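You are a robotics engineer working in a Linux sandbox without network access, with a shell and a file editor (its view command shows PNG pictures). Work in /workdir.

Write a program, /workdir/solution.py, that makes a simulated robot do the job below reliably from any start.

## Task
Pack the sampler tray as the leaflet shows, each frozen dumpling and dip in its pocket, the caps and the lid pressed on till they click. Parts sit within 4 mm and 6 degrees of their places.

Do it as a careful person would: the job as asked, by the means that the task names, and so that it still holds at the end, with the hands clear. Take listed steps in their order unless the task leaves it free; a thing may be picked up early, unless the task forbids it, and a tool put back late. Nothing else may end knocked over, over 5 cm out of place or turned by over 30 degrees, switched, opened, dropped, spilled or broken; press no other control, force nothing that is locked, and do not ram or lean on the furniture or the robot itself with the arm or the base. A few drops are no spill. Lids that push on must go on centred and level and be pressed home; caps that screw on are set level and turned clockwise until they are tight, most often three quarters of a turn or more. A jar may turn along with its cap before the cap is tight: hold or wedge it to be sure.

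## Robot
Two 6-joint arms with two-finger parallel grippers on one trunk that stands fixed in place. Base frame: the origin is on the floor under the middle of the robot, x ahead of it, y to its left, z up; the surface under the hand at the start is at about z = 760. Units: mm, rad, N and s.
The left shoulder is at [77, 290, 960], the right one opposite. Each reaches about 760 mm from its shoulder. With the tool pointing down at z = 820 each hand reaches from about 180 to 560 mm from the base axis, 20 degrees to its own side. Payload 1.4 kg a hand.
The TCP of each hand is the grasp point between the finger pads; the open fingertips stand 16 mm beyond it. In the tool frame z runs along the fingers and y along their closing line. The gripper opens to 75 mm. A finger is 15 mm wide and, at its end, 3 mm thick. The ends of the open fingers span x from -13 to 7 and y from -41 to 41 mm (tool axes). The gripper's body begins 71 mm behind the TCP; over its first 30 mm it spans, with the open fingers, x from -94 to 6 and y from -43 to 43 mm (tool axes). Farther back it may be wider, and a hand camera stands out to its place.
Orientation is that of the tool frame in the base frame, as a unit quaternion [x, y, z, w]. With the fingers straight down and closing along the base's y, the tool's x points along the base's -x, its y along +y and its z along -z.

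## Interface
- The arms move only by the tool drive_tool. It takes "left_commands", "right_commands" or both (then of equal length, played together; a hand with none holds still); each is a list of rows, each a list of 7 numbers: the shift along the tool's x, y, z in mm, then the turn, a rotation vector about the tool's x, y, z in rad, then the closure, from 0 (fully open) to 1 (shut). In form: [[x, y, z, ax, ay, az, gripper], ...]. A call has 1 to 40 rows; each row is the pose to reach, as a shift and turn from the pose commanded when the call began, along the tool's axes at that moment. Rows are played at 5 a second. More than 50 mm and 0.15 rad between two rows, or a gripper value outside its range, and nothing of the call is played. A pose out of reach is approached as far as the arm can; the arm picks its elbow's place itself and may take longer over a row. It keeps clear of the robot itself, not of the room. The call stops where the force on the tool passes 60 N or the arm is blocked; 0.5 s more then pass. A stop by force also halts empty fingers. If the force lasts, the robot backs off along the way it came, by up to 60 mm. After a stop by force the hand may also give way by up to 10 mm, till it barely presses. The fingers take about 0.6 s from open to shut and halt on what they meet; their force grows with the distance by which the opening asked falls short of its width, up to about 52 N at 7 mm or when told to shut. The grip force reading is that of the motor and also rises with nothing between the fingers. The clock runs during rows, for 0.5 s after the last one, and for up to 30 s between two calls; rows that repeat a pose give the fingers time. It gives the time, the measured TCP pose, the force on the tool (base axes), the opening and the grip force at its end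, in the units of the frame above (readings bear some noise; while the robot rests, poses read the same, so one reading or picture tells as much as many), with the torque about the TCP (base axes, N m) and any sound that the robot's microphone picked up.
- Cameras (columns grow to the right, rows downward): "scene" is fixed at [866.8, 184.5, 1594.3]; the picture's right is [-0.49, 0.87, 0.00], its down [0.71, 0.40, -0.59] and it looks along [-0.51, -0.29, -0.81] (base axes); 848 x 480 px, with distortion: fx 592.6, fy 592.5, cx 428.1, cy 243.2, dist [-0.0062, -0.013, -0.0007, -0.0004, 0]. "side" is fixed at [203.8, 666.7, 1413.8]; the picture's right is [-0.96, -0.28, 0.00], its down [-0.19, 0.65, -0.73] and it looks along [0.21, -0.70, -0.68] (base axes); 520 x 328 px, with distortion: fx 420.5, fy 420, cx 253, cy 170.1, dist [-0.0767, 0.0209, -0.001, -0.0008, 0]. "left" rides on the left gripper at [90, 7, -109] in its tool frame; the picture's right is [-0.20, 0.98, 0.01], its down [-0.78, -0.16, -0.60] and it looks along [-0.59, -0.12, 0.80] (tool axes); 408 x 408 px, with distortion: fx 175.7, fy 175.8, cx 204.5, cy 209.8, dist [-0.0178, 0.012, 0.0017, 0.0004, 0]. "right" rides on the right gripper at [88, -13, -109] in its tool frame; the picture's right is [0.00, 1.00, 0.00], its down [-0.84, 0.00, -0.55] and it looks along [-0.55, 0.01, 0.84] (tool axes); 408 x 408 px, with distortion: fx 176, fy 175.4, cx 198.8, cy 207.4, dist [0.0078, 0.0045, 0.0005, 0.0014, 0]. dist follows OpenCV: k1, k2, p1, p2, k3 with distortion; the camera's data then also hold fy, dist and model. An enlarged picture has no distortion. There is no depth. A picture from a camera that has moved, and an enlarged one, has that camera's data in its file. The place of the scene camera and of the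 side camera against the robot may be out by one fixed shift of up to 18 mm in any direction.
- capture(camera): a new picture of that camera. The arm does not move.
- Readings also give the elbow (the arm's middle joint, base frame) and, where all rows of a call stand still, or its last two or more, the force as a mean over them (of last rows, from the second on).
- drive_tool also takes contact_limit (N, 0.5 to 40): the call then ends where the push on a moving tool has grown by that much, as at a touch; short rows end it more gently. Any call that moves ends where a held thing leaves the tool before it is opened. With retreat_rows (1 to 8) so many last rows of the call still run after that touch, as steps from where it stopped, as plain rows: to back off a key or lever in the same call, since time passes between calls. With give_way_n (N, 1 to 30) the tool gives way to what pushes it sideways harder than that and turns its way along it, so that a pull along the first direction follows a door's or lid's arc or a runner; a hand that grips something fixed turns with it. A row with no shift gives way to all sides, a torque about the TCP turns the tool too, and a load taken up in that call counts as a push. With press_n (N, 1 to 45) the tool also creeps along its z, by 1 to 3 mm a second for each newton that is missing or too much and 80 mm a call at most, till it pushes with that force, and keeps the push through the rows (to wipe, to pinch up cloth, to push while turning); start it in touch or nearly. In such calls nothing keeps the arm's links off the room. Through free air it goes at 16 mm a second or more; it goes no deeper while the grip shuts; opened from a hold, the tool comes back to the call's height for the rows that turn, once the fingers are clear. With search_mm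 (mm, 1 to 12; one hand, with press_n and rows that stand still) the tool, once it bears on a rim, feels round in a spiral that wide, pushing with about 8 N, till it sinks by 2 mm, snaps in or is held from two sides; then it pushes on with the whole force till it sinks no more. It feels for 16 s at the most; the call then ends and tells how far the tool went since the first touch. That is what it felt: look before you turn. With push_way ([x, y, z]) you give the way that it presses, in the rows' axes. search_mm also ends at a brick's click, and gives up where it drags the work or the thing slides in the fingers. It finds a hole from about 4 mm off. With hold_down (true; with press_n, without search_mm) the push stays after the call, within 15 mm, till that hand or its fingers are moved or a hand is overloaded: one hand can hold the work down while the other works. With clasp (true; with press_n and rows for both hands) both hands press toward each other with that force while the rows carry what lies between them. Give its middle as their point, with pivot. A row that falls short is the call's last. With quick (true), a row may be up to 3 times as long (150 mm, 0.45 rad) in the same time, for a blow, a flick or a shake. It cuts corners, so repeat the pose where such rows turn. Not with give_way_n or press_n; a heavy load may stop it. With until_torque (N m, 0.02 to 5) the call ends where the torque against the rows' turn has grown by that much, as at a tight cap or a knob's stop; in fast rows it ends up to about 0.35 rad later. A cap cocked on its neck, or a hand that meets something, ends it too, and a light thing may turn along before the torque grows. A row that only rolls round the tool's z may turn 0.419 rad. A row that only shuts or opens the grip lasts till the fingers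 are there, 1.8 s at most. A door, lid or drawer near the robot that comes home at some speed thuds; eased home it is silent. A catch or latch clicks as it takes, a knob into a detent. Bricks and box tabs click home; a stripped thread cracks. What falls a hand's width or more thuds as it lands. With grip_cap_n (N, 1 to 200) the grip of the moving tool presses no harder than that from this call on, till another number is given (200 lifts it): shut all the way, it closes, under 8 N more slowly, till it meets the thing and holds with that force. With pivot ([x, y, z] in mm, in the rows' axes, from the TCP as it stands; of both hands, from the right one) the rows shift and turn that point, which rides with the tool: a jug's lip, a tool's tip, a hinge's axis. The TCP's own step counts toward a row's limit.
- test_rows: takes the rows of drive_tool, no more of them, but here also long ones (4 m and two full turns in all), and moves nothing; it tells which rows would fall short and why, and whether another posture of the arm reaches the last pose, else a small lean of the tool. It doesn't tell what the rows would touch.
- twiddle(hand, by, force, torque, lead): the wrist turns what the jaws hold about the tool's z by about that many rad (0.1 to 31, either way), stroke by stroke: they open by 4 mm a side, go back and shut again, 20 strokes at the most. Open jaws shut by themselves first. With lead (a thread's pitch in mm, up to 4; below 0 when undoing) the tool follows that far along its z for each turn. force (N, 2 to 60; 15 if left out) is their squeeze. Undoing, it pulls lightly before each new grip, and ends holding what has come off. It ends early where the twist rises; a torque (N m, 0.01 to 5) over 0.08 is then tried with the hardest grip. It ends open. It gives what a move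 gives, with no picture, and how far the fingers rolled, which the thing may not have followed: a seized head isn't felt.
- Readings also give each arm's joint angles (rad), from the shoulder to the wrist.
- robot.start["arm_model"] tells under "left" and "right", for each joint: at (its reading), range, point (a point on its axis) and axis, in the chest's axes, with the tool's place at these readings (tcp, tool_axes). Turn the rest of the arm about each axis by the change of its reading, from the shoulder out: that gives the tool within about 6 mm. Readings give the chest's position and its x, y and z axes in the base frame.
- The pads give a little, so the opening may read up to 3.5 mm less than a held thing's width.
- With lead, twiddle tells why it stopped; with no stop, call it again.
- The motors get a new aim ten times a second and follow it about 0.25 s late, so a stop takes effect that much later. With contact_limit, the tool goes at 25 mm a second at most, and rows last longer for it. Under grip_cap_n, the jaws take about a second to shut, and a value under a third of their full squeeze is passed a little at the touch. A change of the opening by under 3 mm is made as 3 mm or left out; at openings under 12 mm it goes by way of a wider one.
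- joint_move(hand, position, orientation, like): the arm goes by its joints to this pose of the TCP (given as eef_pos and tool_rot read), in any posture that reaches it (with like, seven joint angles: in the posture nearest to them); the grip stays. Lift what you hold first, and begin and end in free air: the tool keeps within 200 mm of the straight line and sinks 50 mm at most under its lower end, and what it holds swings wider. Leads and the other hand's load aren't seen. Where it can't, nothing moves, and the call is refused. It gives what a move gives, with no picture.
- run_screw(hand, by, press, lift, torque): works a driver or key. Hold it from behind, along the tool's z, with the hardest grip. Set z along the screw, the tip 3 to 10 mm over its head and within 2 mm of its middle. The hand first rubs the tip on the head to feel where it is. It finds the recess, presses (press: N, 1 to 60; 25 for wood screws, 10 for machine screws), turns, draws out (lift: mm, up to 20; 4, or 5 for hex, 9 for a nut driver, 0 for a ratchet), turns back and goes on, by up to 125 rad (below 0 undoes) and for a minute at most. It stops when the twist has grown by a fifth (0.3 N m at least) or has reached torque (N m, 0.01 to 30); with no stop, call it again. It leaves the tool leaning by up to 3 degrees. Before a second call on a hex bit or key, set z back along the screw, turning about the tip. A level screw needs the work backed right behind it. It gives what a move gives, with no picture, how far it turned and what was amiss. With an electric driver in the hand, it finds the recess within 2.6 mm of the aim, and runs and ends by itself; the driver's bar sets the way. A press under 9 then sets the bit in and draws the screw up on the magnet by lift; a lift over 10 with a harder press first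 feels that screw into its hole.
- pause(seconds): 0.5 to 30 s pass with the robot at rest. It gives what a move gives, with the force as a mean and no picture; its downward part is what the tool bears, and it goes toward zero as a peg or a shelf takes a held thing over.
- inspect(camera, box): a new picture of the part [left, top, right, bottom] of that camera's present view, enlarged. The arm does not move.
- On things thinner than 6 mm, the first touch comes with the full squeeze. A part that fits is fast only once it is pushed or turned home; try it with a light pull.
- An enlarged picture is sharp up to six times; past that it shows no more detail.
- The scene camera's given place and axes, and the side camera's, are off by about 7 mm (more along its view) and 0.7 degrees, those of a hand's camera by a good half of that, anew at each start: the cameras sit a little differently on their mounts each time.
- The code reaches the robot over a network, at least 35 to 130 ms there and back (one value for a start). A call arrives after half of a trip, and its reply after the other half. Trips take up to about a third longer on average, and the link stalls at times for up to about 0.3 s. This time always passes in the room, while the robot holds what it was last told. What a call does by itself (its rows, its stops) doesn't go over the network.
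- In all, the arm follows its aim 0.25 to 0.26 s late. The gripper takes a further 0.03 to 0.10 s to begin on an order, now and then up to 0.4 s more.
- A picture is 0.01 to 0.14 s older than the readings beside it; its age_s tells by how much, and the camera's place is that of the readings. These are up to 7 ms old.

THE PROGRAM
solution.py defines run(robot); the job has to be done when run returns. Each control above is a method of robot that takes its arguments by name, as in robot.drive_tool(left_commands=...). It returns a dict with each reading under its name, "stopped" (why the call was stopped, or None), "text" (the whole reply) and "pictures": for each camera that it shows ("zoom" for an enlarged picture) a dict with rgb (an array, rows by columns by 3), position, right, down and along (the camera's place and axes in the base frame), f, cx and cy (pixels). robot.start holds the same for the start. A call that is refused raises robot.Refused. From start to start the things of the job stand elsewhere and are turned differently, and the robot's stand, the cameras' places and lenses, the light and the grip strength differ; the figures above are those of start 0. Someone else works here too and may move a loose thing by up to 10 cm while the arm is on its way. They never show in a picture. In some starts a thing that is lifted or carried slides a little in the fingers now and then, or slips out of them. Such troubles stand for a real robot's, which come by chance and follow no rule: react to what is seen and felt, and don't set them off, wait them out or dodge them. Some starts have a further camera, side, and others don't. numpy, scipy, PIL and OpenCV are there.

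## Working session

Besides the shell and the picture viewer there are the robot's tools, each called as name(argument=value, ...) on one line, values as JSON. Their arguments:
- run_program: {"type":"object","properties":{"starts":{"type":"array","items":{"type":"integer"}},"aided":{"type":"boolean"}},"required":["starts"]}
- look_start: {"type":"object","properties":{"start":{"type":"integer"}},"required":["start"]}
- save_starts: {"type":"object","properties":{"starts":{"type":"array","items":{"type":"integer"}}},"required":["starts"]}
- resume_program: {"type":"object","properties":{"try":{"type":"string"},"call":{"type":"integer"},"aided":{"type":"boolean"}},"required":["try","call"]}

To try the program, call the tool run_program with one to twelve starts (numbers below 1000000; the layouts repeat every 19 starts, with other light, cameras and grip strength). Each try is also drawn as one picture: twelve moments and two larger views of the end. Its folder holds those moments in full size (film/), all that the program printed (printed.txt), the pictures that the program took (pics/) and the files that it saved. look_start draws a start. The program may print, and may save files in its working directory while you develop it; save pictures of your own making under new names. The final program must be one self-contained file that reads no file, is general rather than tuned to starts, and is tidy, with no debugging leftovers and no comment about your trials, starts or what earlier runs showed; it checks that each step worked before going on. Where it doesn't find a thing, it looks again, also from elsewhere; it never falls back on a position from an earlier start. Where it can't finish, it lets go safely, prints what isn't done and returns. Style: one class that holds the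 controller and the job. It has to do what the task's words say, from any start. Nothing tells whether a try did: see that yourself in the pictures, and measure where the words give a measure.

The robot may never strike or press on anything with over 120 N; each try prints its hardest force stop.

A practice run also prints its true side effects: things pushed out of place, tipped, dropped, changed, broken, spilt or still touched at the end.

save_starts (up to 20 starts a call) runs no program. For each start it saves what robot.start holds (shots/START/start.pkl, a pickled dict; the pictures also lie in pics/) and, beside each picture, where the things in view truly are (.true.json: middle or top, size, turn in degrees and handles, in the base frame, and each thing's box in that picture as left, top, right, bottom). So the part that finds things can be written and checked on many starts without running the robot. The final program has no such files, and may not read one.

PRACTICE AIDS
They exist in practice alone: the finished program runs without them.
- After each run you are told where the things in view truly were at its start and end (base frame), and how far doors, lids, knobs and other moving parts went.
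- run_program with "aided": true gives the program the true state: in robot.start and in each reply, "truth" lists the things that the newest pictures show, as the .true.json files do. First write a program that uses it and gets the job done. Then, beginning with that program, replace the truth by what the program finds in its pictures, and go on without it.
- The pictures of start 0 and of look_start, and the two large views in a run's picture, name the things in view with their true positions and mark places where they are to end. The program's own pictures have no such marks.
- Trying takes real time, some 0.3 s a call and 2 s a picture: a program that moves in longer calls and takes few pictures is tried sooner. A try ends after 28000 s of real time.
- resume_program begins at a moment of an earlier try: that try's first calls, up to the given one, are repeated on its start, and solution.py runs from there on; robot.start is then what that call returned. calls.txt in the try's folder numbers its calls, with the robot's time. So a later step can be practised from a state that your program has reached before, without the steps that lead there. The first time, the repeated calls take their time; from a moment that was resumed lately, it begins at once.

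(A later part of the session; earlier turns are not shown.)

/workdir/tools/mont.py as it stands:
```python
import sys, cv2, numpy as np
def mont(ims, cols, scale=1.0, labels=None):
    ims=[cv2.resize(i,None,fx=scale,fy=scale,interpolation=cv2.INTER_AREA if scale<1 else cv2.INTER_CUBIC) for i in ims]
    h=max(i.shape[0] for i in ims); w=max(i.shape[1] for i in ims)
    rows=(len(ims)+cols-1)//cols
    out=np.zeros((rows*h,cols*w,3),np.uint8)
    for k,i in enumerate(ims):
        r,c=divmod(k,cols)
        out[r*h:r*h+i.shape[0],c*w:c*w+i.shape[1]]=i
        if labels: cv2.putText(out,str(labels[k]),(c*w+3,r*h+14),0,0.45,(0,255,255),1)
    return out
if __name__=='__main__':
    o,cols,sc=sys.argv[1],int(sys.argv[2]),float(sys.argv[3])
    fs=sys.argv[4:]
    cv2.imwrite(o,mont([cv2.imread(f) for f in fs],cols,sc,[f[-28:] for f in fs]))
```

run_program(starts=[0,17], aided=true)

```text
start 0: the program ran to its end; ended at 372 s after 288 calls; force stops 0; side effects: none; picture: runs/007_start0/film.png
truly, at the start (base frame, mm): black sampler tray middle [424.0, -68.0, 766.0], turned -91.0 degrees; frozen white dumpling middle [309.0, 284.0, 779.0], turned -177.0 degrees; frozen white dumpling middle [381.0, 213.0, 779.0], turned 171.0 degrees; frozen white dumpling middle [326.0, 187.0, 779.0], turned -72.0 degrees; frozen green dumpling middle [460.0, 202.0, 779.0], turned 166.0 degrees; frozen green dumpling middle [366.0, 151.0, 779.0], turned 94.0 degrees; frozen green dumpling middle [320.0, 122.0, 779.0], turned 70.0 degrees; frozen purple dumpling middle [434.0, 308.0, 779.0], turned -1.0 degrees; frozen purple dumpling middle [381.0, 266.0, 779.0], turned 149.0 degrees; frozen purple dumpling middle [447.0, 140.0, 779.0], turned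 145.0 degrees; red dip pot middle [247.0, 62.0, 774.0], turned -147.0 degrees; yellow dip pot middle [307.0, -27.0, 774.0], turned -32.0 degrees; white pot cap middle [246.0, -51.0, 765.0], turned -85.0 degrees; white pot cap middle [251.0, -149.0, 765.0], turned -86.0 degrees; clear sampler lid middle [375.0, -466.0, 791.0], turned -90.0 degrees; frozen dumpling tray middle [381.0, 213.0, 766.0], turned -90.0 degrees
truly, at the end (base frame, mm): black sampler tray middle [426.0, -68.0, 766.0], turned -91.0 degrees; frozen white dumpling middle [426.0, -42.0, 780.0], turned 90.0 degrees; frozen white dumpling middle [380.0, 209.0, 779.0], turned 170.0 degrees; frozen white dumpling middle [326.0, 184.0, 779.0], turned -72.0 degrees; frozen green dumpling middle [471.0, -48.0, 780.0], turned 90.0 degrees; frozen green dumpling middle [365.0, 147.0, 779.0], turned 94.0 degrees; frozen green dumpling middle [319.0, 119.0, 779.0], turned 69.0 degrees; frozen purple dumpling middle [436.0, 309.0, 779.0], turned 1.0 degrees; frozen purple dumpling middle [382.0, 263.0, 779.0], turned 149.0 degrees; frozen purple dumpling middle [446.0, 135.0, 779.0], turned 144.0 degrees; red dip pot middle [393.0, -161.0, 779.0], turned 169.0 degrees; yellow dip pot middle [455.0, -162.0, 779.0], turned -52.0 degrees; white pot cap middle [455.0, -162.0, 793.0], turned -112.0 degrees; white pot cap middle [393.0, -161.0, 793.0], turned -91.0 degrees; clear sampler lid middle [433.0, -436.0, 791.0], turned -91.0 degrees; dumpling middle [640.0, -163.0, 772.0]

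start 17: the program ran to its end; ended at 363 s after 290 calls; force stops 0; side effects: none; picture: runs/007_start17/film.png
truly, at the start (base frame, mm): black sampler tray middle [395.0, -38.0, 769.0], turned -77.0 degrees; frozen white dumpling middle [349.0, 260.0, 782.0], turned 175.0 degrees; frozen white dumpling middle [288.0, 239.0, 782.0], turned 74.0 degrees; frozen white dumpling middle [389.0, 350.0, 782.0], turned -62.0 degrees; frozen green dumpling middle [335.0, 337.0, 782.0], turned -8.0 degrees; frozen green dumpling middle [266.0, 319.0, 782.0], turned 137.0 degrees; frozen green dumpling middle [361.0, 187.0, 782.0], turned -138.0 degrees; frozen purple dumpling middle [292.0, 167.0, 782.0], turned 88.0 degrees; frozen purple dumpling middle [404.0, 245.0, 782.0], turned -112.0 degrees; frozen purple dumpling middle [416.0, 167.0, 782.0], turned -59.0 degrees; red dip pot middle [280.0, -143.0, 776.0], turned -96.0 degrees; yellow dip pot middle [252.0, 40.0, 776.0], turned 154.0 degrees; white pot cap middle [263.0, -16.0, 768.0], turned 131.0 degrees; white pot cap middle [315.0, -243.0, 768.0], turned 78.0 degrees; clear sampler lid middle [514.0, -342.0, 794.0], turned -147.0 degrees; frozen dumpling tray middle [346.0, 247.0, 768.0], turned -82.0 degrees
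truly, at the end (base frame, mm): black sampler tray middle [395.0, -38.0, 769.0], turned -77.0 degrees; frozen white dumpling middle [322.0, 274.0, 782.0], turned 165.0 degrees; frozen white dumpling middle [288.0, 239.0, 782.0], turned 74.0 degrees; frozen white dumpling middle [389.0, 350.0, 782.0], turned -62.0 degrees; frozen green dumpling middle [432.0, -6.0, 783.0], turned -78.0 degrees; frozen green dumpling middle [266.0, 319.0, 782.0], turned 137.0 degrees; frozen green dumpling middle [361.0, 187.0, 782.0], turned -138.0 degrees; frozen purple dumpling middle [347.0, -28.0, 783.0], turned 103.0 degrees; frozen purple dumpling middle [404.0, 245.0, 782.0], turned -112.0 degrees; frozen purple dumpling middle [416.0, 167.0, 782.0], turned -59.0 degrees; red dip pot middle [386.0, -137.0, 781.0], turned -117.0 degrees; yellow dip pot middle [446.0, -123.0, 781.0], turned 123.0 degrees; white pot cap middle [446.0, -123.0, 796.0], turned 104.0 degrees; white pot cap middle [386.0, -137.0, 796.0], turned 83.0 degrees; clear sampler lid middle [395.0, -38.0, 799.0], turned -77.0 degrees; dumpling middle [665.0, -64.0, 774.0]
```

```bash
cd /workdir && grep -v 'truth black' runs/007_start17/notes.txt | cut -c1-210
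```

```text
8 #4 tray True [397.57 -38.15 774.37  -1.31   1.  ]
11 #6 True 0.973753280839895 1.5973254467981002
13 #8 True 0.9738903394255874 2.1450691227952245
16 #10 True 0.9029126213592233 1.5322317409972803
18 #12 True 0.9691011235955056 1.3994695892934712
20 #14 True 0.9879227053140096 1.8279243736329946
21 #16 True 0.9197530864197531 2.2939902044021174
26 #18 True 0.9257950530035336 2.0166907325356513
33 #21 tray True [398.95 -41.19 777.08  -1.34   1.01]
37 #23 True 0.9607843137254902 2.6349430280271524
39 #25 True 0.9722222222222222 1.694224252953421
41 #27 True 0.8648648648648649 1.6108321514287882
44 #29 True 0.9615384615384616 3.308406747538959
47 #31 True 0.8858350951374208 3.9020775459690555
50 #33 True 0.9674185463659147 2.714038488987433
52 #35 True 0.9471698113207547 1.9299534029896905
52 #35 ===== frozen white dumpling left 0
55 #37 hover dumpling white sup 0.62 shown 1.00 [-3.34  2.67 -0.27  0.01  0.    0.19]
55 #37    truth frozen white dumpling [349.0, 260.0, 782.0] 175.0 0 [767.0, 797.0] in tray [-300.76   21.59   -7.81 -107.88]
57 #39 open dumpling white sup 0.02 shown 1.00 [ 2.42 -0.45  0.14 -0.   -0.    0.37]
57 #39    truth frozen dumpling tray [346.0, 247.0, 768.0] -82.0 0 [763.0, 773.0] in tray [-288.75   15.77  -11.81   -4.88]
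59 #41    settle [-4.7 -0.7 -2.5] [-1.   0.1  0.1] [ 0.3  0.1 -0.3] [ 0.02  0.71 -0.02]
63 #42 gap 0.0 27.445102099330388 9.2
64 #43 gap 0.0 9.9
64 #44 shut dumpling white sup 0.02 shown 0.75 [-0.05  0.19 -0.   -0.01 -0.   -0.04]
64 #44    truth frozen dumpling tray [346.0, 247.0, 768.0] -82.0 0 [763.0, 773.0] in tray [-288.75   15.77  -11.81   -4.88]
64 #44    hold [-3.28  0.19  0.71 -0.14  1.29 -0.33]
70 #46 gap 0.0
72 #48    tray True [397.83 -39.42 776.87  -1.35   1.01] [ 0.12 -0.14 -0.3   0.06  0.19 -0.03]
72 #48 held dumpling white sup 0.09 shown 0.75 [-2.16  0.07 -0.08 -0.05 -0.4  -0.54]
72 #48    truth frozen purple dumpling [416.0, 167.0, 782.0] -59.0 0 [767.0, 797.0] in tray [-195.23   65.95   -7.8    18.18]
72 #48    hold [-5.37 -0.14  0.89 -0.29  0.94 -0.92]
80 #56    settle [-3.5 -0.8  0.1] [-1.3 -1.2 -1.6] [-0.6  0.1 -1.3] [-0.6  0.3 -1.3] [ 0.2 -0.2  1. ] [ 0.4 -0.4  0.2] [-0.8  0.3  0.7] [ 1.3 -0.8  0.9] [ 0.8 -0.6 -0.3] [-0.06  1.04  0.5 ]
81 #57    down 7 [ 3.42  2.67  9.57 -0.02 -0.78  0.2 ] [-2.4  2.6  0.8] 0.0
82 #58    down 4 [-1.09  0.7   4.86 -0.2  -0.04  0.28] [ 0.9 -0.7  0.4] 0.0
83 #59    down 1 [-2.49  0.01 -2.12 -0.47  0.39 -0.03] [ 1.3 -1.3  0.5] 0.0
83 #60    tray True [397.36 -39.2  776.73  -1.35   1.01] [ 0.14 -0.05 -0.18  0.09  0.12  0.07]
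83 #60 down dumpling white sup 0.15 shown 0.77 [-2.34  0.24 -0.5  -0.06 -0.39  0.99]
83 #60    truth frozen purple dumpling [416.0, 167.0, 782.0] -59.0 0 [767.0, 797.0] in tray [-195.15   66.2    -7.81   18.11]
86 #63    tray True [397.05 -38.92 776.65  -1.35   1.01] [-0.04  0.18 -0.14  0.06  0.1   0.03]
86 #63 free dumpling white sup 0.27 shown 1.00 [-0.83 -0.08 -0.17  0.06 -0.23 -2.93]
86 #63    truth frozen purple dumpling [416.0, 167.0, 782.0] -59.0 0 [767.0, 797.0] in tray [-195.17   66.14   -7.81   18.13]
86 #63    result [-5.01  0.83 -2.56 -0.47 -0.23 -2.03]
88 #64 ===== frozen green dumpling left 10
91 #66 hover dumpling green sup 0.95 shown 1.00 [-4.32  2.92 -0.74 -0.01  0.07 -0.45]
91 #66    truth frozen green dumpling [335.0, 337.0, 782.0] -8.0 0 [767.0, 797.0] in tray [-378.94   25.04   -7.81   69.13]
93 #68 open dumpling green sup 0.67 shown 1.00 [ 0.1  -0.69 -0.82  0.    0.09 -0.08]
93 #68    truth frozen green dumpling [335.0, 337.0, 782.0] -8.0 0 [767.0, 797.0] in tray [-378.94   25.04   -7.81   69.13]
97 #72    settle [-0.5  3.   1. ] [-1.9  0.8 -1. ] [-1.  -0.5 -0.7] [ 1.  -0.1  1.4] [-0.1 -0.1  0.2] [-0.14  0.16 -0.06]
100 #73 gap 26.2 27.453503313496142 6.5
101 #74 gap 26.2 6.0
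101 #75 shut dumpling green sup 0.65 shown 0.62 [-0.36  0.69 -0.34  0.05  1.13 -0.01]
101 #75    truth frozen green dumpling [335.0, 337.0, 782.0] -8.0 0 [767.0, 797.0] in tray [-378.94   25.04   -7.81   69.13]
101 #75    hold [0.3  0.92 0.52 0.26 1.13 0.09]
106 #77 gap 26.2
108 #79    tray True [396.81 -38.75 776.51  -1.35   1.01] [ 0.24  0.71 -0.36 -0.02  0.03  0.06]
108 #79 held dumpling green sup 0.83 shown 0.60 [ 0.96 -0.02  0.19  0.06  0.38  0.29]
108 #79    truth frozen green dumpling [434.0, -8.0, 799.0] -76.0 1 [783.0, 815.0] in tray [-20.52  44.72   8.19   1.08]
108 #79    hold [1.21 0.96 0.51 0.3  1.53 0.37]
110 #81    settle [ 3.5 -0.4  3.5] [0.7 0.1 1.2] [0.3 0.2 0. ] [-0.06 -0.9   0.02]
112 #82    down 7 [-0.04 -1.98  3.69 -0.27  0.5  -0.07] [ 0.9 -1.6 -0.6] 26.2
112 #83    down 4 [ 0.77 -0.59  2.2  -0.    0.17 -0.  ] [ 1.1 -2.2  0.4] 26.2
114 #84    down 1 [-0.08 -1.11 -1.26 -0.03  0.19 -0.03] [-1.5  0.7  0.2] 26.2
114 #85    tray True [396.77 -38.62 776.49  -1.34   1.01] [ 0.17  0.51 -0.29  0.02  0.01  0.09]
114 #85 down dumpling green sup 0.81 shown 0.62 [-0.72  0.03  0.38 -0.04  0.22  0.02]
114 #85    truth frozen green dumpling [432.0, -6.0, 783.0] -77.0 1 [768.0, 799.0] in tray [-22.86  43.25  -6.81   0.  ]
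117 #88    tray True [396.91 -38.55 776.66  -1.34   1.01] [-0.11  0.62 -0.43  0.03 -0.02  0.03]
117 #88 free dumpling green sup 0.98 shown 1.00 [ 0.21  0.31  0.28  0.02  0.08 -0.5 ]
117 #88    truth frozen green dumpling [432.0, -6.0, 783.0] -77.0 0 [768.0, 798.0] in tray [-22.84  43.26  -6.81  -0.03]
117 #88    result [-0.33 -0.86 -0.74 -0.06  0.48 -0.62]
118 #89 ===== frozen purple dumpling left 0
121 #91 hover dumpling purple sup 0.98 shown 1.00 [ 0.01  1.37  0.51 -0.   -0.07  0.07]
121 #91    truth frozen purple dumpling [292.0, 167.0, 782.0] 88.0 0 [767.0, 797.0] in tray [-222.94  -54.14   -7.81  164.97]
123 #93 open dumpling purple sup 0.82 shown 1.00 [ 0.82 -0.87 -0.74 -0.01  0.08  0.12]
123 #93    truth frozen purple dumpling [292.0, 167.0, 782.0] 88.0 0 [767.0, 797.0] in tray [-222.94  -54.14   -7.81  164.97]
127 #97    settle [-2.   0.9  0.7] [-2.2  1.3 -1.9] [-0.7 -1.1  0.8] [-1.  -0.6  0.5] [-0.4 -0.   0. ] [-0.04  0.31 -0.02]
130 #98 gap 26.2 27.457060351112442 5.5
131 #99 gap 26.2 5.2
131 #100 shut dumpling purple sup 0.87 shown 0.63 [-0.19  0.69 -0.16 -0.11  0.61 -0.01]
131 #100    truth frozen purple dumpling [293.0, 167.0, 782.0] 88.0 0 [767.0, 797.0] in tray [-222.72  -53.17   -7.81  164.97]
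131 #100    hold [ 0.06  0.69 -0.2  -0.07  0.92  0.01]
136 #102 gap 26.2
138 #104    tray True [396.58 -39.06 776.56  -1.34   1.01] [-0.28 -0.76  0.24  0.12  0.08 -0.04]
138 #104 held dumpling purple sup 0.83 shown 0.60 [-1.86 -0.26 -0.28  0.13  1.02 -0.04]
138 #104    truth frozen purple dumpling [347.0, -24.0, 789.0] 103.0 1 [774.0, 805.0] in tray [ -24.43  -43.63   -0.8  -179.98]
138 #104    hold [-1.53  0.76 -0.39  0.08  1.9  -0.06]
140 #106    settle [-2.2 -0.  -3.3] [-0.7  0.2 -2.5] [-0.1 -0.  -0.8] [ 0.33 -0.47  0.07]
141 #107    down 7 [ 1.52 -0.95  8.32 -0.01 -0.08 -0.03] [ 0.9 -2.6 -0.7] 26.2
142 #108    down 4 [ 2.19 -0.26  6.13  0.12 -0.22 -0.02] [0.2 0.1 0.5] 26.2
143 #109    down 1 [ 0.67 -0.87  1.65 -0.04  0.11  0.  ] [ 0.2 -0.3  1.2] 26.2
144 #110    down -2 [ 2.05 -0.53  0.01  0.03 -0.15 -0.03] [ 0.6 -0.4  0.7] 26.2
144 #111    tray True [396.56 -39.32 776.52  -1.34   1.01] [-0.21 -0.49  0.17  0.07  0.03  0.  ]
144 #111 down dumpling purple sup 0.69 shown 0.60 [ 0.24 -0.22 -0.23  0.04  0.36  0.14]
144 #111    truth frozen purple dumpling [347.0, -28.0, 783.0] 103.0 1 [767.0, 799.0] in tray [ -20.53  -44.52   -7.8  -179.99]
148 #114    tray True [396.51 -39.33 776.44  -1.34   1.01] [-0.19 -0.38  0.36  0.1  -0.01 -0.01]
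148 #114 free dumpling purple sup 0.78 shown 1.00 [ 0.24 -0.09 -0.02  0.05  0.09 -0.04]
148 #114    truth frozen purple dumpling [347.0, -28.0, 783.0] 103.0 0 [768.0, 798.0] in tray [ -20.52  -44.53   -6.8  -179.97]
148 #114    result [ 2.29 -0.72 -0.12  0.12  0.31  0.08]
149 #115 ===== yellow dip pot right 0
158 #118 hover pot yellow sup 0.37 shown 1.00 [ 2.94  4.09  0.6  -0.03  0.01  0.  ]
158 #118    truth yellow dip pot [252.0, 40.0, 776.0] 154.0 0 [763.0, 790.0] in tray [-108.11 -121.84  -11.8  -128.97]
160 #120 open pot yellow sup 0.60 shown 1.00 [-1.53  1.02  0.79  0.1  -0.01 -0.  ]
160 #120    truth yellow dip pot [252.0, 40.0, 776.0] 154.0 0 [763.0, 790.0] in tray [-108.11 -121.84  -11.8  -128.97]
163 #123    settle [-0.7  2.3 -1.1] [-1.1  0.3 -0.9] [ 1.5  0.2 -1.3] [-0.   0.5 -0.6] [ 0.11 -0.    0.18]
165 #124 gap 32.7 33.68747209436957 12.6
166 #125 gap 32.7 12.2
166 #126 shut pot yellow sup 0.51 shown 0.65 [-1.62  0.41 -0.33  0.02 -0.2  -0.  ]
166 #126    truth yellow dip pot [250.0, 40.0, 777.0] 154.0 0 [763.0, 790.0] in tray [-108.56 -123.79  -11.8  -128.97]
166 #126    hold [ 0.78  0.73 -0.55 -0.13 -0.69 -0.38]
171 #128 gap 32.7
173 #130    tray True [396.16 -39.22 776.01  -1.34   1.01] [-0.07  0.32 -0.24 -0.1  -0.11  0.08]
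173 #130 held pot yellow sup 0.97 shown 0.62 [ 0.6  -0.88  0.48  0.03  0.96 -0.  ]
173 #130    truth yellow dip pot [447.0, -123.0, 792.0] 123.0 1 [778.0, 806.0] in tray [  94.6    31.3     3.2  -160.15]
173 #130    hold [ 0.84  0.27 -0.92 -0.14  0.44 -0.36]
182 #138    settle [0.2 0.7 1.4] [-1.5  0.8 -0.5] [ 1.3 -0.2 -0.2] [-1.6 -0.1  1.5] [-0.  -0.1 -0.2] [ 0.8 -0.1  0.4] [-0.  -0.1  0.5] [0.3 0.  0.5] [ 0.6 -0.2 -0.2] [ 0.34 -1.89 -0.26]
182 #139    down 6 [-1.56 -0.19 -0.04  0.23  0.86  0.14] [ 2.5  1.1 -0.1] 32.7
182 #140    tray True [396.09 -39.3  776.36  -1.34   1.01] [ 0.02  0.26  0.11 -0.12 -0.06  0.01]
182 #140 down pot yellow sup 0.56 shown 0.65 [ 2.88  0.13 -1.04  0.05 -0.24 -0.  ]
182 #140    truth yellow dip pot [446.0, -123.0, 782.0] 123.0 1 [768.0, 796.0] in tray [  94.39   30.28   -6.8  -160.18]
186 #143    tray True [396.1  -39.39 776.56  -1.34   1.01] [-0.01  0.22  0.01 -0.06 -0.01 -0.01]
186 #143 free pot yellow sup 0.72 shown 1.00 [-0.5  -0.04 -0.2  -0.18 -1.97 -0.  ]
186 #143    truth yellow dip pot [446.0, -123.0, 781.0] 124.0 0 [768.0, 795.0] in tray [  94.39   30.28   -6.8  -159.18]
186 #143    result [ 0.86  0.04 -1.87  0.11 -1.34  0.11]
187 #144 ===== red dip pot right 0
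189 #146 hover pot red sup 0.60 shown 1.00 [ 0.94  0.94  0.41 -0.03 -0.01  0.  ]
189 #146    truth red dip pot [280.0, -143.0, 776.0] -96.0 0 [763.0, 790.0] in tray [  76.01 -135.91  -11.8   -19.18]
192 #148 open pot red sup 0.65 shown 1.00 [-0.58  0.6   0.46  0.03 -0.01 -0.  ]
192 #148    truth red dip pot [280.0, -143.0, 776.0] -96.0 0 [763.0, 790.0] in tray [  76.01 -135.91  -11.8   -19.18]
195 #151    settle [-1.2  0.4 -1.2] [-1.   0.2 -0.5] [2.2 0.7 0.9] [0.  0.  0.1] [ 0.31  0.25 -0.11]
197 #152 gap 32.7 33.69807122713208 11.8
198 #153 gap 32.7 12.2
198 #154 shut pot red sup 0.56 shown 0.65 [-0.04  0.79 -0.07  0.08  0.02 -0.  ]
198 #154    truth red dip pot [279.0, -143.0, 776.0] -96.0 0 [763.0, 790.0] in tray [  75.79 -136.88  -11.8   -19.18]
198 #154    hold [ 1.06  0.41  0.36 -0.28 -0.05  0.1 ]
202 #156 gap 32.7
204 #158    tray False [396.1  -39.39 776.56  -1.34   1.01] [-0. -0.  0.  0. -0.  0.]
204 #158 held pot red sup 0.82 shown 0.63 [-0.1  -0.02  0.08 -0.13 -0.14  0.  ]
204 #158    truth red dip pot [385.0, -136.0, 793.0] -117.0 0 [779.0, 806.0] in tray [ 93.14 -32.08   4.2  -40.18]
204 #158    hold [ 0.95  0.38  0.44 -0.41 -0.2   0.1 ]
209 #162    settle [-0.4 -0.9  2. ] [-0.4  0.4  0.2] [ 0.9 -0.2  0.3] [-1.1 -0.   0.5] [ 0.1 -0.1  0.4] [-0.31  0.36 -0.33]
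210 #163    down 6 [ 0.52  0.55  6.55 -0.06 -0.3  -0.26] [-0.6  0.2  0.9] 32.7
211 #164    down 3 [-0.43  0.62  2.75 -0.03  0.07 -0.15] [-0.8 -0.9  0.3] 32.7
212 #165    down 0 [ 0.14  0.41 -0.03 -0.14  0.07 -0.06] [0.8 1.2 2.4] 32.7
212 #166    tray False [396.1  -39.39 776.56  -1.34   1.01] [ 0.  0. -0. -0. -0.  0.]
212 #166 down pot red sup 0.73 shown 0.62 [ 1.42  0.08 -1.09  0.24 -0.22 -0.  ]
212 #166    truth red dip pot [386.0, -137.0, 781.0] -117.0 0 [768.0, 795.0] in tray [ 94.34 -31.34  -6.8  -40.18]
215 #169    tray False [396.1  -39.39 776.56  -1.34   1.01] [ 0.  0. -0. -0.  0. -0.]
215 #169 free pot red sup 0.90 shown 1.00 [-1.05 -0.59  0.17  0.23 -1.04 -0.  ]
215 #169    truth red dip pot [386.0, -137.0, 781.0] -117.0 0 [768.0, 795.0] in tray [ 94.34 -31.34  -6.8  -40.18]
215 #169    result [ 0.51 -0.1  -0.96  0.34 -1.19 -0.06]
217 #170 ===== white pot cap right 0
218 #172 hover cap grey sup 0.98 shown 1.00 [ 2.31  2.35  1.64  0.07 -0.22 -0.  ]
218 #172    truth white pot cap [263.0, -16.0, 768.0] 131.0 0 [763.0, 773.0] in tray [ -51.52 -123.51  -11.8  -152.18]
221 #174 open cap grey sup 0.73 shown 1.00 [-0.35 -0.77 -0.65 -0.02  0.09 -0.  ]
221 #174    truth white pot cap [263.0, -16.0, 768.0] 131.0 0 [763.0, 773.0] in tray [ -51.52 -123.51  -11.8  -152.18]
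222 #175    settle [ 0.7 -1.1  2.1] [-0.  -0.8  0.5] [-0.06 -0.27  0.01]
225 #176 gap 36.7 37.73376838008203 10.6
226 #177 gap 36.7 10.9
226 #178 shut cap grey sup 0.64 shown 0.70 [ 0.12  0.83 -0.22  0.31  0.27 -0.  ]
226 #178    truth white pot cap [263.0, -15.0, 768.0] 131.0 0 [763.0, 773.0] in tray [ -52.49 -123.28  -11.8  -152.18]
226 #178    hold [ 0.44  0.56  1.5   0.55 -0.14 -0.02]
231 #180 gap 36.7
233 #182    tray False [396.1  -39.39 776.56  -1.34   1.01] [ 0.  0. -0. -0. -0. -0.]
233 #182 held cap grey sup 0.90 shown 0.65 [ 0.22 -0.02  0.05  0.04 -0.9   0.  ]
233 #182    truth white pot cap [450.0, -122.0, 808.0] 102.0 1 [802.0, 813.0] in tray [ 94.33  34.4   27.2  178.82]
233 #182    hold [ 0.65  0.53  1.54  0.59 -1.04 -0.03]
241 #190    settle [3.1 0.2 3.5] [ 1.2 -0.2  0.5] [1.2 0.  0.5] [-2.6  0.1 -2.7] [-0.1  0.2 -2.7] [-1.6  0.4 -1.2] [ 0.7  0.3 -0.6] [ 0.5  0.3 -0.7] [-2.1  0.3 -2.1] [ 0.13  0.27 -0.11]
242 #191    down 8 [-1.02 -0.47  8.47  0.13 -0.17  0.14] [-3.  -1.2 -0.2] 36.7
243 #192    down 5 [ 0.07 -0.11  5.75  0.12 -0.2  -0.2 ] [-2.5 -1.3 -0.1] 36.7
244 #193    down 2 [ 0.45 -0.16  5.57  0.12 -0.15 -0.05] [-0.7  0.2  0.1] 36.7
246 #194    down -1 [ 0.2  -0.03  5.01  0.11 -0.07 -0.29] [ 0.5 -0.9  1.8] 36.7
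246 #195    tray False [396.1  -39.39 776.56  -1.34   1.01] [ 0. -0.  0.  0. -0.  0.]
246 #195 down cap grey sup 0.97 shown 0.65 [-0.05 -0.06  0.11 -0.1   0.05  0.  ]
246 #195    truth white pot cap [447.0, -122.0, 798.0] 102.0 1 [793.0, 804.0] in tray [ 93.64  31.48  18.2  178.82]
249 #198    tray False [396.1  -39.39 776.56  -1.34   1.01] [ 0.  0. -0.  0.  0.  0.]
249 #198 free cap grey sup 0.97 shown 1.00 [-2.33 -0.51 -1.19 -0.15  0.52  0.  ]
249 #198    truth white pot cap [446.0, -123.0, 796.0] 105.0 0 [790.0, 801.0] in tray [  94.39   30.28   15.2  -178.18]
249 #198    result [-2.19 -0.59  3.93 -0.14  0.51 -0.29]
255 #201    settle [-1.2  0.2  1.7] [ 0.  -0.7  0.6] [ 0.05  0.02 -0.02]
257 #202    press 0 [0.17 0.15 1.49] [ 0.  -0.2  1. ]
258 #203    press -4 [0.03 0.81 1.06] [-0.8  0.   3.9]
259 #204    press -8 [0.19 0.36 0.82] [0.3 1.2 6.6]
260 #205    press -14 [-0.01  0.5   0.15] [0.7 0.1 8.2]
261 #206    press -20 [ 0.24  0.34 -0.01] [ 0.8  1.4 10.7]
263 #207    press -28 [ 0.15  0.65 -0.69] [ 1.   0.1 13.8]
264 #208    press -36 [-0.13  0.19 -2.23] [-0.6 -0.1 18. ]
267 #211    tray False [396.1  -39.39 776.56  -1.34   1.01] [-0.  0. -0. -0.  0. -0.]
267 #211 pressed cap grey sup 0.98 shown 1.00 [-1.7  -0.15  2.4  -0.23 -0.58  0.  ]
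267 #211    truth white pot cap [446.0, -123.0, 796.0] 104.0 0 [790.0, 801.0] in tray [  94.39   30.28   15.2  -179.18]
267 #211    result [-1.7  -0.15  2.4  -0.23 -0.58  0.  ]
268 #212 ===== white pot cap right 0
271 #214 hover cap grey sup 1.00 shown 1.00 [-1.22 -1.45  0.03 -0.06  0.04 -0.  ]
271 #214    truth white pot cap [315.0, -243.0, 768.0] 78.0 0 [763.0, 773.0] in tray [ 181.36 -124.63  -11.8   154.82]
273 #216 open cap grey sup 0.97 shown 1.00 [-0.05  0.4   0.14 -0.12 -0.04 -0.  ]
273 #216    truth white pot cap [315.0, -243.0, 768.0] 78.0 0 [763.0, 773.0] in tray [ 181.36 -124.63  -11.8   154.82]
274 #217    settle [-0.6  0.6 -1.1] [ 0.1 -0.5 -0.1] [ 0.02  0.14 -0.08]
277 #218 gap 36.7 37.73376838008203 14.1
278 #219 gap 36.7 14.2
278 #220 shut cap grey sup 0.98 shown 0.72 [-0.31  0.91 -0.15 -0.36  0.   -0.  ]
278 #220    truth white pot cap [314.0, -242.0, 768.0] 78.0 0 [763.0, 773.0] in tray [ 180.16 -125.38  -11.8   154.82]
278 #220    hold [-0.59  0.42 -1.3  -0.36  0.41  0.15]
282 #222 gap 36.7
284 #224    tray False [396.1  -39.39 776.56  -1.34   1.01] [ 0.  0. -0. -0.  0. -0.]
284 #224 held cap grey sup 0.93 shown 0.68 [-0.06 -0.1   0.01 -0.15 -0.02 -0.  ]
284 #224    truth white pot cap [389.0, -137.0, 806.0] 82.0 0 [800.0, 811.0] in tray [ 95.02 -28.41  25.2  158.82]
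284 #224    hold [-0.65  0.31 -1.29 -0.51  0.39  0.15]
291 #231    settle [2.4 1.1 2.8] [-1.8 -0.3 -0.8] [-0.8 -0.1 -0.3] [ 1.  0. -1.] [-1.2  0.  -0.2] [-0.7 -0.  -0.6] [-0.9  0.4 -0.4] [-0.2  0.2 -0.7] [ 0.13 -0.29  0.17]
292 #232    down 8 [ 0.11 -0.1   9.15  0.08  0.08 -0.06] [ 1.7 -0.5 -0.1] 36.7
293 #233    down 5 [ 0.1  -0.28  5.73  0.08 -0.05  0.13] [0.4 0.  0.7] 36.7
294 #234    down 2 [ 0.47 -0.11  3.26  0.1  -0.35 -0.05] [-0.2  0.3  0.6] 36.7
296 #235    down -1 [ 0.52 -0.25  3.02  0.04 -0.33  0.17] [-1.5 -1.1  1.2] 36.7
296 #236    tray False [396.1  -39.39 776.56  -1.34   1.01] [ 0.  0. -0. -0.  0. -0.]
296 #236 down cap grey sup 0.98 shown 0.68 [-0.05  0.02  0.03  0.03  0.18 -0.  ]
296 #236    truth white pot cap [386.0, -137.0, 796.0] 83.0 0 [790.0, 801.0] in tray [ 94.34 -31.34  15.2  159.82]
299 #239    tray False [396.1  -39.39 776.56  -1.34   1.01] [ 0.  0. -0.  0. -0.  0.]
299 #239 free cap grey sup 0.97 shown 1.00 [-0.47  0.1   0.29 -0.24  0.05  0.  ]
299 #239    truth white pot cap [386.0, -137.0, 796.0] 83.0 0 [790.0, 801.0] in tray [ 94.34 -31.34  15.2  159.82]
299 #239    result [-0.01 -0.13  3.34 -0.18 -0.11  0.17]
305 #242    settle [-0.7  0.7  1. ] [0.  0.1 0.8] [ 0.22  0.33 -0.14]
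306 #243    press 0 [-0.83 -1.08  1.48] [-0.7 -0.5  0.8]
308 #244    press -4 [-0.89 -0.97  1.01] [-0.7 -0.8  5.3]
309 #245    press -8 [-0.7  -0.94  0.8 ] [ 0.8 -0.1  6.1]
310 #246    press -14 [-0.62 -0.75  0.29] [-0.7 -0.2  8.5]
311 #247    press -20 [-0.78 -0.83 -0.3 ] [ 0.1  0.1 10.8]
312 #248    press -28 [-0.5  -0.83 -0.97] [ 0.2  0.1 14.2]
314 #249    press -36 [-0.42 -1.02 -1.51] [-1.  -1.4 17.8]
317 #252    tray False [396.1  -39.39 776.56  -1.34   1.01] [-0.  0. -0. -0. -0. -0.]
317 #252 pressed cap grey sup 0.57 shown 1.00 [-2.44 -0.68  5.57  0.11 -5.22  0.  ]
317 #252    truth white pot cap [386.0, -137.0, 796.0] 83.0 0 [790.0, 801.0] in tray [ 94.34 -31.34  15.2  159.82]
317 #252    result [-2.44 -0.68  5.57  0.11 -5.22  0.  ]
318 #253 ===== clear sampler lid right 0
321 #255 hover lid teal sup 0.33 shown 1.00 [-4.05 -1.97  0.54  0.05 -0.02  1.18]
321 #255    truth clear sampler lid [514.0, -342.0, 794.0] -147.0 0 [763.0, 825.0] in tray [323.13  46.55 -11.8  -70.18]
323 #257 open lid teal sup 0.63 shown 1.00 [-1.51 -1.07  0.92  0.05 -0.04 -0.96]
323 #257    truth clear sampler lid [514.0, -342.0, 794.0] -147.0 0 [763.0, 825.0] in tray [323.13  46.55 -11.8  -70.18]
325 #259    settle [ 2.7 -1.5  0.4] [-0.1 -1.9 -0.1] [ 0.3 -0.4 -0.1] [-0.08 -0.19  0.02]
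327 #260 gap 14.9 14.427617321796074 27.2
328 #261 gap 14.9 28.2
328 #262 shut lid teal sup 0.74 shown 0.45 [ 1.01  0.59  0.77  0.45 -0.57 -0.07]
328 #262    truth clear sampler lid [514.0, -342.0, 794.0] -147.0 0 [763.0, 825.0] in tray [323.13  46.55 -11.8  -70.18]
328 #262    hold [ 0.54  0.59  1.1   0.56 -0.63 -0.06]
334 #264 gap 14.9
336 #266    tray False [396.1  -39.39 776.56  -1.34   1.01] [-0.  0. -0.  0.  0. -0.]
336 #266 held lid teal sup 0.70 shown 0.45 [-0.25  0.17  0.02  0.14  0.43  0.15]
336 #266    truth clear sampler lid [394.0, -38.0, 807.0] -77.0 2 [772.0, 842.0] in tray [-0.23 -0.97 -2.8  -0.18]
336 #266    hold [ 0.29  0.76  1.13  0.7  -0.19  0.1 ]
338 #268    settle [-0.7 -1.2 -1.4] [-0.3 -0.3 -1.1] [-0.2  0.1 -0.2] [ 0.08 -0.13  0.04]
339 #269    down 9 [-0.3   0.54  8.02  0.01  0.07 -0.02] [-0.7  0.   1.2] 14.9
340 #270    down 6 [-0.51  0.59  5.95 -0.    0.05  0.04] [0.3 0.  0. ] 14.9
341 #271    down 3 [-0.3   0.57  5.45 -0.06  0.02 -0.01] [0.3 0.4 0.6] 14.9
342 #272    down 0 [-0.31  0.37  5.   -0.09 -0.01  0.04] [0.6 1.  3.2] 14.9
344 #273    down -3 [-0.23  0.24  3.92 -0.16 -0.04 -0.04] [ 0.8 -0.4  3.5] 14.9
344 #274    tray False [396.1  -39.39 776.56  -1.34   1.01] [-0.  0. -0.  0.  0. -0.]
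344 #274 down lid teal sup 0.70 shown 0.45 [-0.26  0.23  0.31  0.17  0.1   0.16]
344 #274    truth clear sampler lid [394.0, -38.0, 801.0] -77.0 1 [768.0, 834.0] in tray [-0.23 -0.97 -6.8  -0.18]
347 #277    tray False [396.1  -39.39 776.56  -1.34   1.01] [-0.  0. -0.  0. -0.  0.]
347 #277 free lid teal sup 0.60 shown 1.00 [-0.42 -0.02  0.91 -0.29 -0.64 -0.21]
347 #277    truth clear sampler lid [395.0, -38.0, 800.0] -77.0 0 [769.0, 832.0] in tray [-0.    0.   -5.8  -0.18]
347 #277    result [-0.91  0.45  5.14 -0.28 -0.58 -0.1 ]
350 #279    settle [-0.   0.3  0. ] [-0.21 -0.37  0.11]
352 #280    press 0 [0.17 0.44 0.46] [1.6 1.7 4.4]
353 #281    press -4 [-0.31  0.45  0.14] [-0.4 -0.9  2.8]
354 #282    press -8 [ 0.15  0.47 -0.18] [1.6 0.  6.2]
355 #283 TEXT None ['heard: snap'] ['heard']
355 #283    press -14 [ 0.    0.6  -1.59] [-0.8  0.9  9.2]
356 #284    press -20 [ 0.13  0.5  -1.96] [-0.5  1.5 13.8]
358 #285    press -28 [ 0.2   0.49 -2.6 ] [-1.1  1.6 15.8]
359 #286    press -36 [ 0.29 -0.3  -3.91] [-2.5  1.4 17.5]
362 #289    tray False [396.1  -39.39 776.56  -1.34   1.01] [-0.  0. -0. -0.  0. -0.]
362 #289 pressed lid teal sup 0.60 shown 1.00 [-1.5  -0.24  3.37 -0.26 -1.31 -0.44]
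362 #289    truth clear sampler lid [395.0, -38.0, 799.0] -77.0 0 [768.0, 830.0] in tray [-0.    0.   -6.8  -0.18]
362 #289    result [-1.5  -0.24  3.37 -0.26 -1.31 -0.44]
```

```bash
cd /workdir && python tools/mont.py view/a.png 6 0.66 $(ls runs/007_start17/v*.png | awk 'NR<=2 || (NR>=8 && NR<=10) || (NR>=19 && NR<=24) || NR==28 || (NR>=32 && NR<=37) || NR>=46') && grep -E '=====|TEXT|result|press -(4|36)|gap|hover|open' runs/007_start0/notes.txt | cut -c1-150 | awk '!/gap/ || NF==6'
```

```text
53 #35 ===== frozen white dumpling left 10
56 #37 hover dumpling white sup 0.68 shown 1.00 [-0.58  0.85 -0.3  -0.    0.03 -0.05]
58 #39 open dumpling white sup 0.30 shown 1.00 [ 0.13 -0.36  0.05 -0.   -0.01  2.66]
62 #41 gap 26.2 27.261976179669848 6.5
88 #63    result [-4.24 -1.25  0.48 -0.78  0.44  1.05]
89 #64 ===== frozen green dumpling left 25
92 #66 hover dumpling green sup 0.95 shown 1.00 [-3.37  1.05 -0.65 -0.    0.08  0.34]
94 #68 open dumpling green sup 0.53 shown 1.00 [-0.31 -0.4  -0.43  0.02 -0.   -0.41]
104 #75 gap 26.2 27.238313240159588 6.2
128 #96    result [ 0.22  0.46 -0.09  0.17  0.97  1.62]
129 #97 ===== frozen purple dumpling left 0
133 #99 hover dumpling purple sup 0.88 shown 1.00 [-2.88  1.81  0.06 -0.   -0.02 -0.33]
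135 #101 open dumpling purple sup 0.88 shown 1.00 [-0.11 -0.91 -0.77  0.    0.1  -0.03]
144 #105 gap 29.4 27.239335802647897 5.6
164 #122    result [-0.44  1.35 -1.77 -0.03 -0.42 -0.14]
165 #123 ===== yellow dip pot right 0
173 #126 hover pot yellow sup 0.37 shown 1.00 [ 1.81  2.46  0.53  0.03  0.02 -0.  ]
175 #128 open pot yellow sup 0.57 shown 1.00 [-0.51  1.1   1.15 -0.03 -0.01 -0.  ]
183 #134 gap 32.2 33.435324239504006 13.2
199 #149    result [ 0.02 -0.49 -0.71  0.59 -1.61 -0.13]
201 #150 ===== red dip pot right 0
204 #152 hover pot red sup 0.37 shown 1.00 [ 6.51 -0.13  0.91 -0.02  0.06 -0.  ]
206 #154 open pot red sup 0.40 shown 1.00 [-0.51  0.88  1.95 -0.02  0.05  0.  ]
208 #155 gap 32.4 33.457550004380955 13.3
226 #171    result [ 0.6  -0.17 -1.97  0.28 -1.16 -0.13]
228 #172 ===== white pot cap right 0
230 #174 hover cap grey sup 0.98 shown 1.00 [ 1.5   2.47  2.28  0.06 -0.28  0.  ]
232 #176 open cap grey sup 0.62 shown 1.00 [ 0.34  0.02  0.57  0.12 -0.1  -0.  ]
235 #178 gap 36.6 37.47122718145658 13.5
259 #200    result [-1.15 -0.06  3.05  0.03 -0.2  -0.07]
268 #205    press -4 [-0.02  0.7   1.4 ] [1.4 0.7 4.4]
273 #210    press -36 [ 0.01  1.02 -1.19] [-0.4  0.  15.5]
277 #213    result [-1.22 -0.26  2.38 -0.12 -0.43  0.  ]
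278 #214 ===== white pot cap right 0
280 #216 hover cap grey sup 0.98 shown 1.00 [-0.13  2.22  1.34  0.01 -0.14 -0.  ]
282 #218 open cap grey sup 0.63 shown 1.00 [ 0.35  0.08 -0.16 -0.09  0.06  0.  ]
286 #220 gap 36.6 37.47122718145658 10.5
303 #236    result [-0.62  0.01  4.22  0.25 -3.06  0.17]
311 #240    press -4 [0.65 0.47 1.82] [ 0.2 -0.1  4.2]
316 #245    press -36 [ 1.17  0.37 -0.86] [-0.2 -0.3 19.5]
320 #248    result [-2.28 -0.47  5.76  0.31 -5.19 -0.04]
321 #249 ===== clear sampler lid right 0
326 #251 hover lid teal sup 0.47 shown 1.00 [ 0.86 -5.91  0.35 -0.03 -0.    0.8 ]
328 #253 open lid teal sup 0.00 shown 1.00 [-0.  0. -0. -0. -0. -0.]
333 #257 gap 0.7 14.328089583563653 0.2
354 #273    result [-0.89 -0.46 -1.79 -0.29  0.01 -1.29]
362 #279    press -4 [-0.39 -0.34 -2.33] [ 0.2  0.3 -0.1]
368 #284    press -36 [  0.87   0.12 -33.4 ] [0.5 0.2 0.6]
371 #287    result [-0.11  0.1   0.2  -0.11  0.01 -0.88]
```

View /workdir/view/a.png

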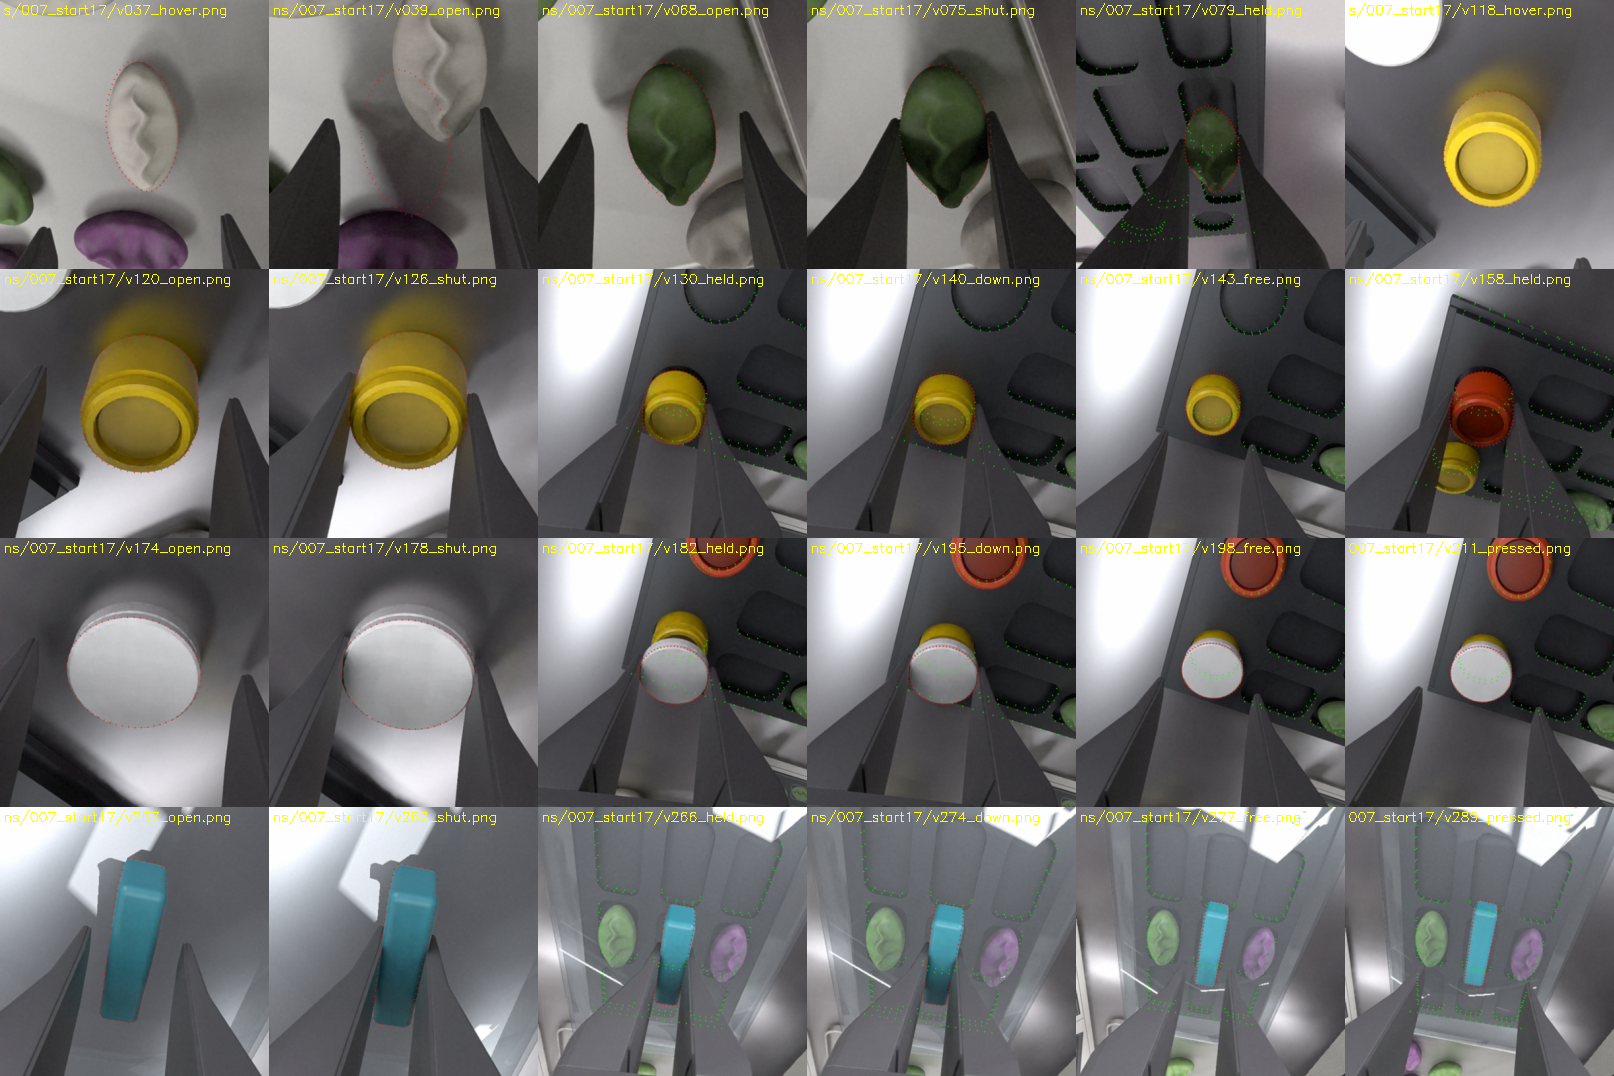

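```bash
cd /workdir && python tools/mont.py view/a.png 4 1 $(ls runs/007_start0/v*.png | awk '(NR>=3 && NR<=6) || (NR>=13 && NR<=16)') && awk '$1>=129 && $1<=152 || $1>=62 && $1<=88' runs/007_start0/notes.txt | grep -v 'truth black' | cut -c1-200; sed -n '196,203p' runs/007_start17/calls.txt | cut -c1-200
```

```text
62 #41 gap 26.2 27.261976179669848 6.5
64 #42 gap 26.2 6.4
64 #43 shut dumpling white sup 0.16 shown 0.62 [ 0.39  0.05 -0.    0.01  0.12  0.02]
64 #43    truth frozen white dumpling [309.0, 283.0, 779.0] -177.0 0 [764.0, 794.0] in tray [-349.14 -120.52   -7.73  -86.1 ]
64 #43    hold [ 1.62  0.21  0.79 -0.13 -0.04 -0.14]
70 #45 gap 26.2
72 #47    tray True [425.48 -67.97 772.59  -1.59   1.  ] [-0.1   0.21  0.22  0.09  0.01  0.09]
72 #47 held dumpling white sup 0.84 shown 0.62 [-0.95 -0.24  0.14  0.27 -0.33 -2.51]
72 #47    truth frozen white dumpling [425.0, -44.0, 796.0] 86.0 1 [780.0, 811.0] in tray [-24.01   0.62   8.28 176.9 ]
72 #47    hold [ 0.54  0.12  1.18  0.13 -0.38 -2.63]
80 #55    settle [-0.4 -0.5  4.2] [-0.5  0.3 -0. ] [ 1.3 -0.8 -0.2] [ 0.4  0.3 -0.5] [-0.5  0.3 -0.3] [ 0.5 -0.6 -1.1] [-0.6  0.3 -1.4] [-0.1  0.3  1. ] [-2.5  1.7 -3.2] [0.09 0.09 0.04]
81 #56    down 7 [-0.66 -0.62  6.92 -0.08  0.01 -0.06] [-2.7  1.9  0.6] 26.2
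82 #57    down 4 [-0.63 -0.21  5.5   0.02  0.11  0.02] [-3.4  2.4 -0.5] 26.2
83 #58    down 1 [-2.92 -3.    0.75 -0.63  0.53  0.02] [-0.4  1.3  0. ] 26.2
84 #59    down -2 [-2.97 -2.98  0.2  -0.62  0.64  0.  ] [-0.3  0.2  0.1] 26.2
84 #60    tray True [425.48 -67.94 772.64  -1.59   1.  ] [-0.02 -0.01  0.05  0.03  0.02  0.02]
84 #60 down dumpling white sup 0.86 shown 0.60 [-0.61  0.12  0.43  0.05  0.09 -0.42]
84 #60    truth frozen white dumpling [422.0, -42.0, 782.0] 89.0 1 [766.0, 797.0] in tray [-25.97  -2.41  -5.71 179.9 ]
88 #63    tray True [426.26 -67.92 773.13  -1.59   1.  ] [-1.12  0.36  0.07  0.03  0.01 -0.1 ]
88 #63 free dumpling white sup 1.00 shown 1.00 [-0.75  2.43  0.4  -0.2  -0.3   1.34]
88 #63    truth frozen white dumpling [425.0, -41.0, 780.0] 90.0 0 [765.0, 795.0] in tray [ -27.01    0.52   -6.72 -178.98]
88 #63    result [-4.24 -1.25  0.48 -0.78  0.44  1.05]
129 #97 ===== frozen purple dumpling left 0
133 #99 hover dumpling purple sup 0.88 shown 1.00 [-2.88  1.81  0.06 -0.   -0.02 -0.33]
133 #99    truth frozen purple dumpling [434.0, 308.0, 779.0] -1.0 0 [764.0, 794.0] in tray [-376.12    2.49   -7.72   90.14]
135 #101 open dumpling purple sup 0.88 shown 1.00 [-0.11 -0.91 -0.77  0.    0.1  -0.03]
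135 #101    truth frozen purple dumpling [434.0, 308.0, 779.0] -1.0 0 [764.0, 794.0] in tray [-376.12    2.49   -7.72   90.14]
138 #104    settle [-2.3 -0.   0.6] [-1.1  0.3  0.6] [2.  0.  1.9] [-0.8 -0.2 -0.4] [ 0.08 -0.42 -0.12]
144 #105 gap 29.4 27.239335802647897 5.6
145 #106 gap 29.4 5.2
145 #107 shut dumpling purple sup 0.76 shown 0.75 [ 0.75  0.36 -0.11  0.06  0.54 -1.68]
145 #107    truth frozen purple dumpling [435.0, 309.0, 779.0] -3.0 0 [764.0, 794.0] in tray [-377.14    3.47   -7.72   88.14]
145 #107    hold [ 1.65 -1.5   0.41 -0.46 -0.01 -1.59]
151 #109 gap 0.0
196 247.4 s drive_tool
197 249.1 s drive_tool
198 249.1 s inspect
199 252.6 s drive_tool
200 254.0 s drive_tool
201 255.2 s drive_tool
202 256.6 s drive_tool
203 257.8 s drive_tool
```

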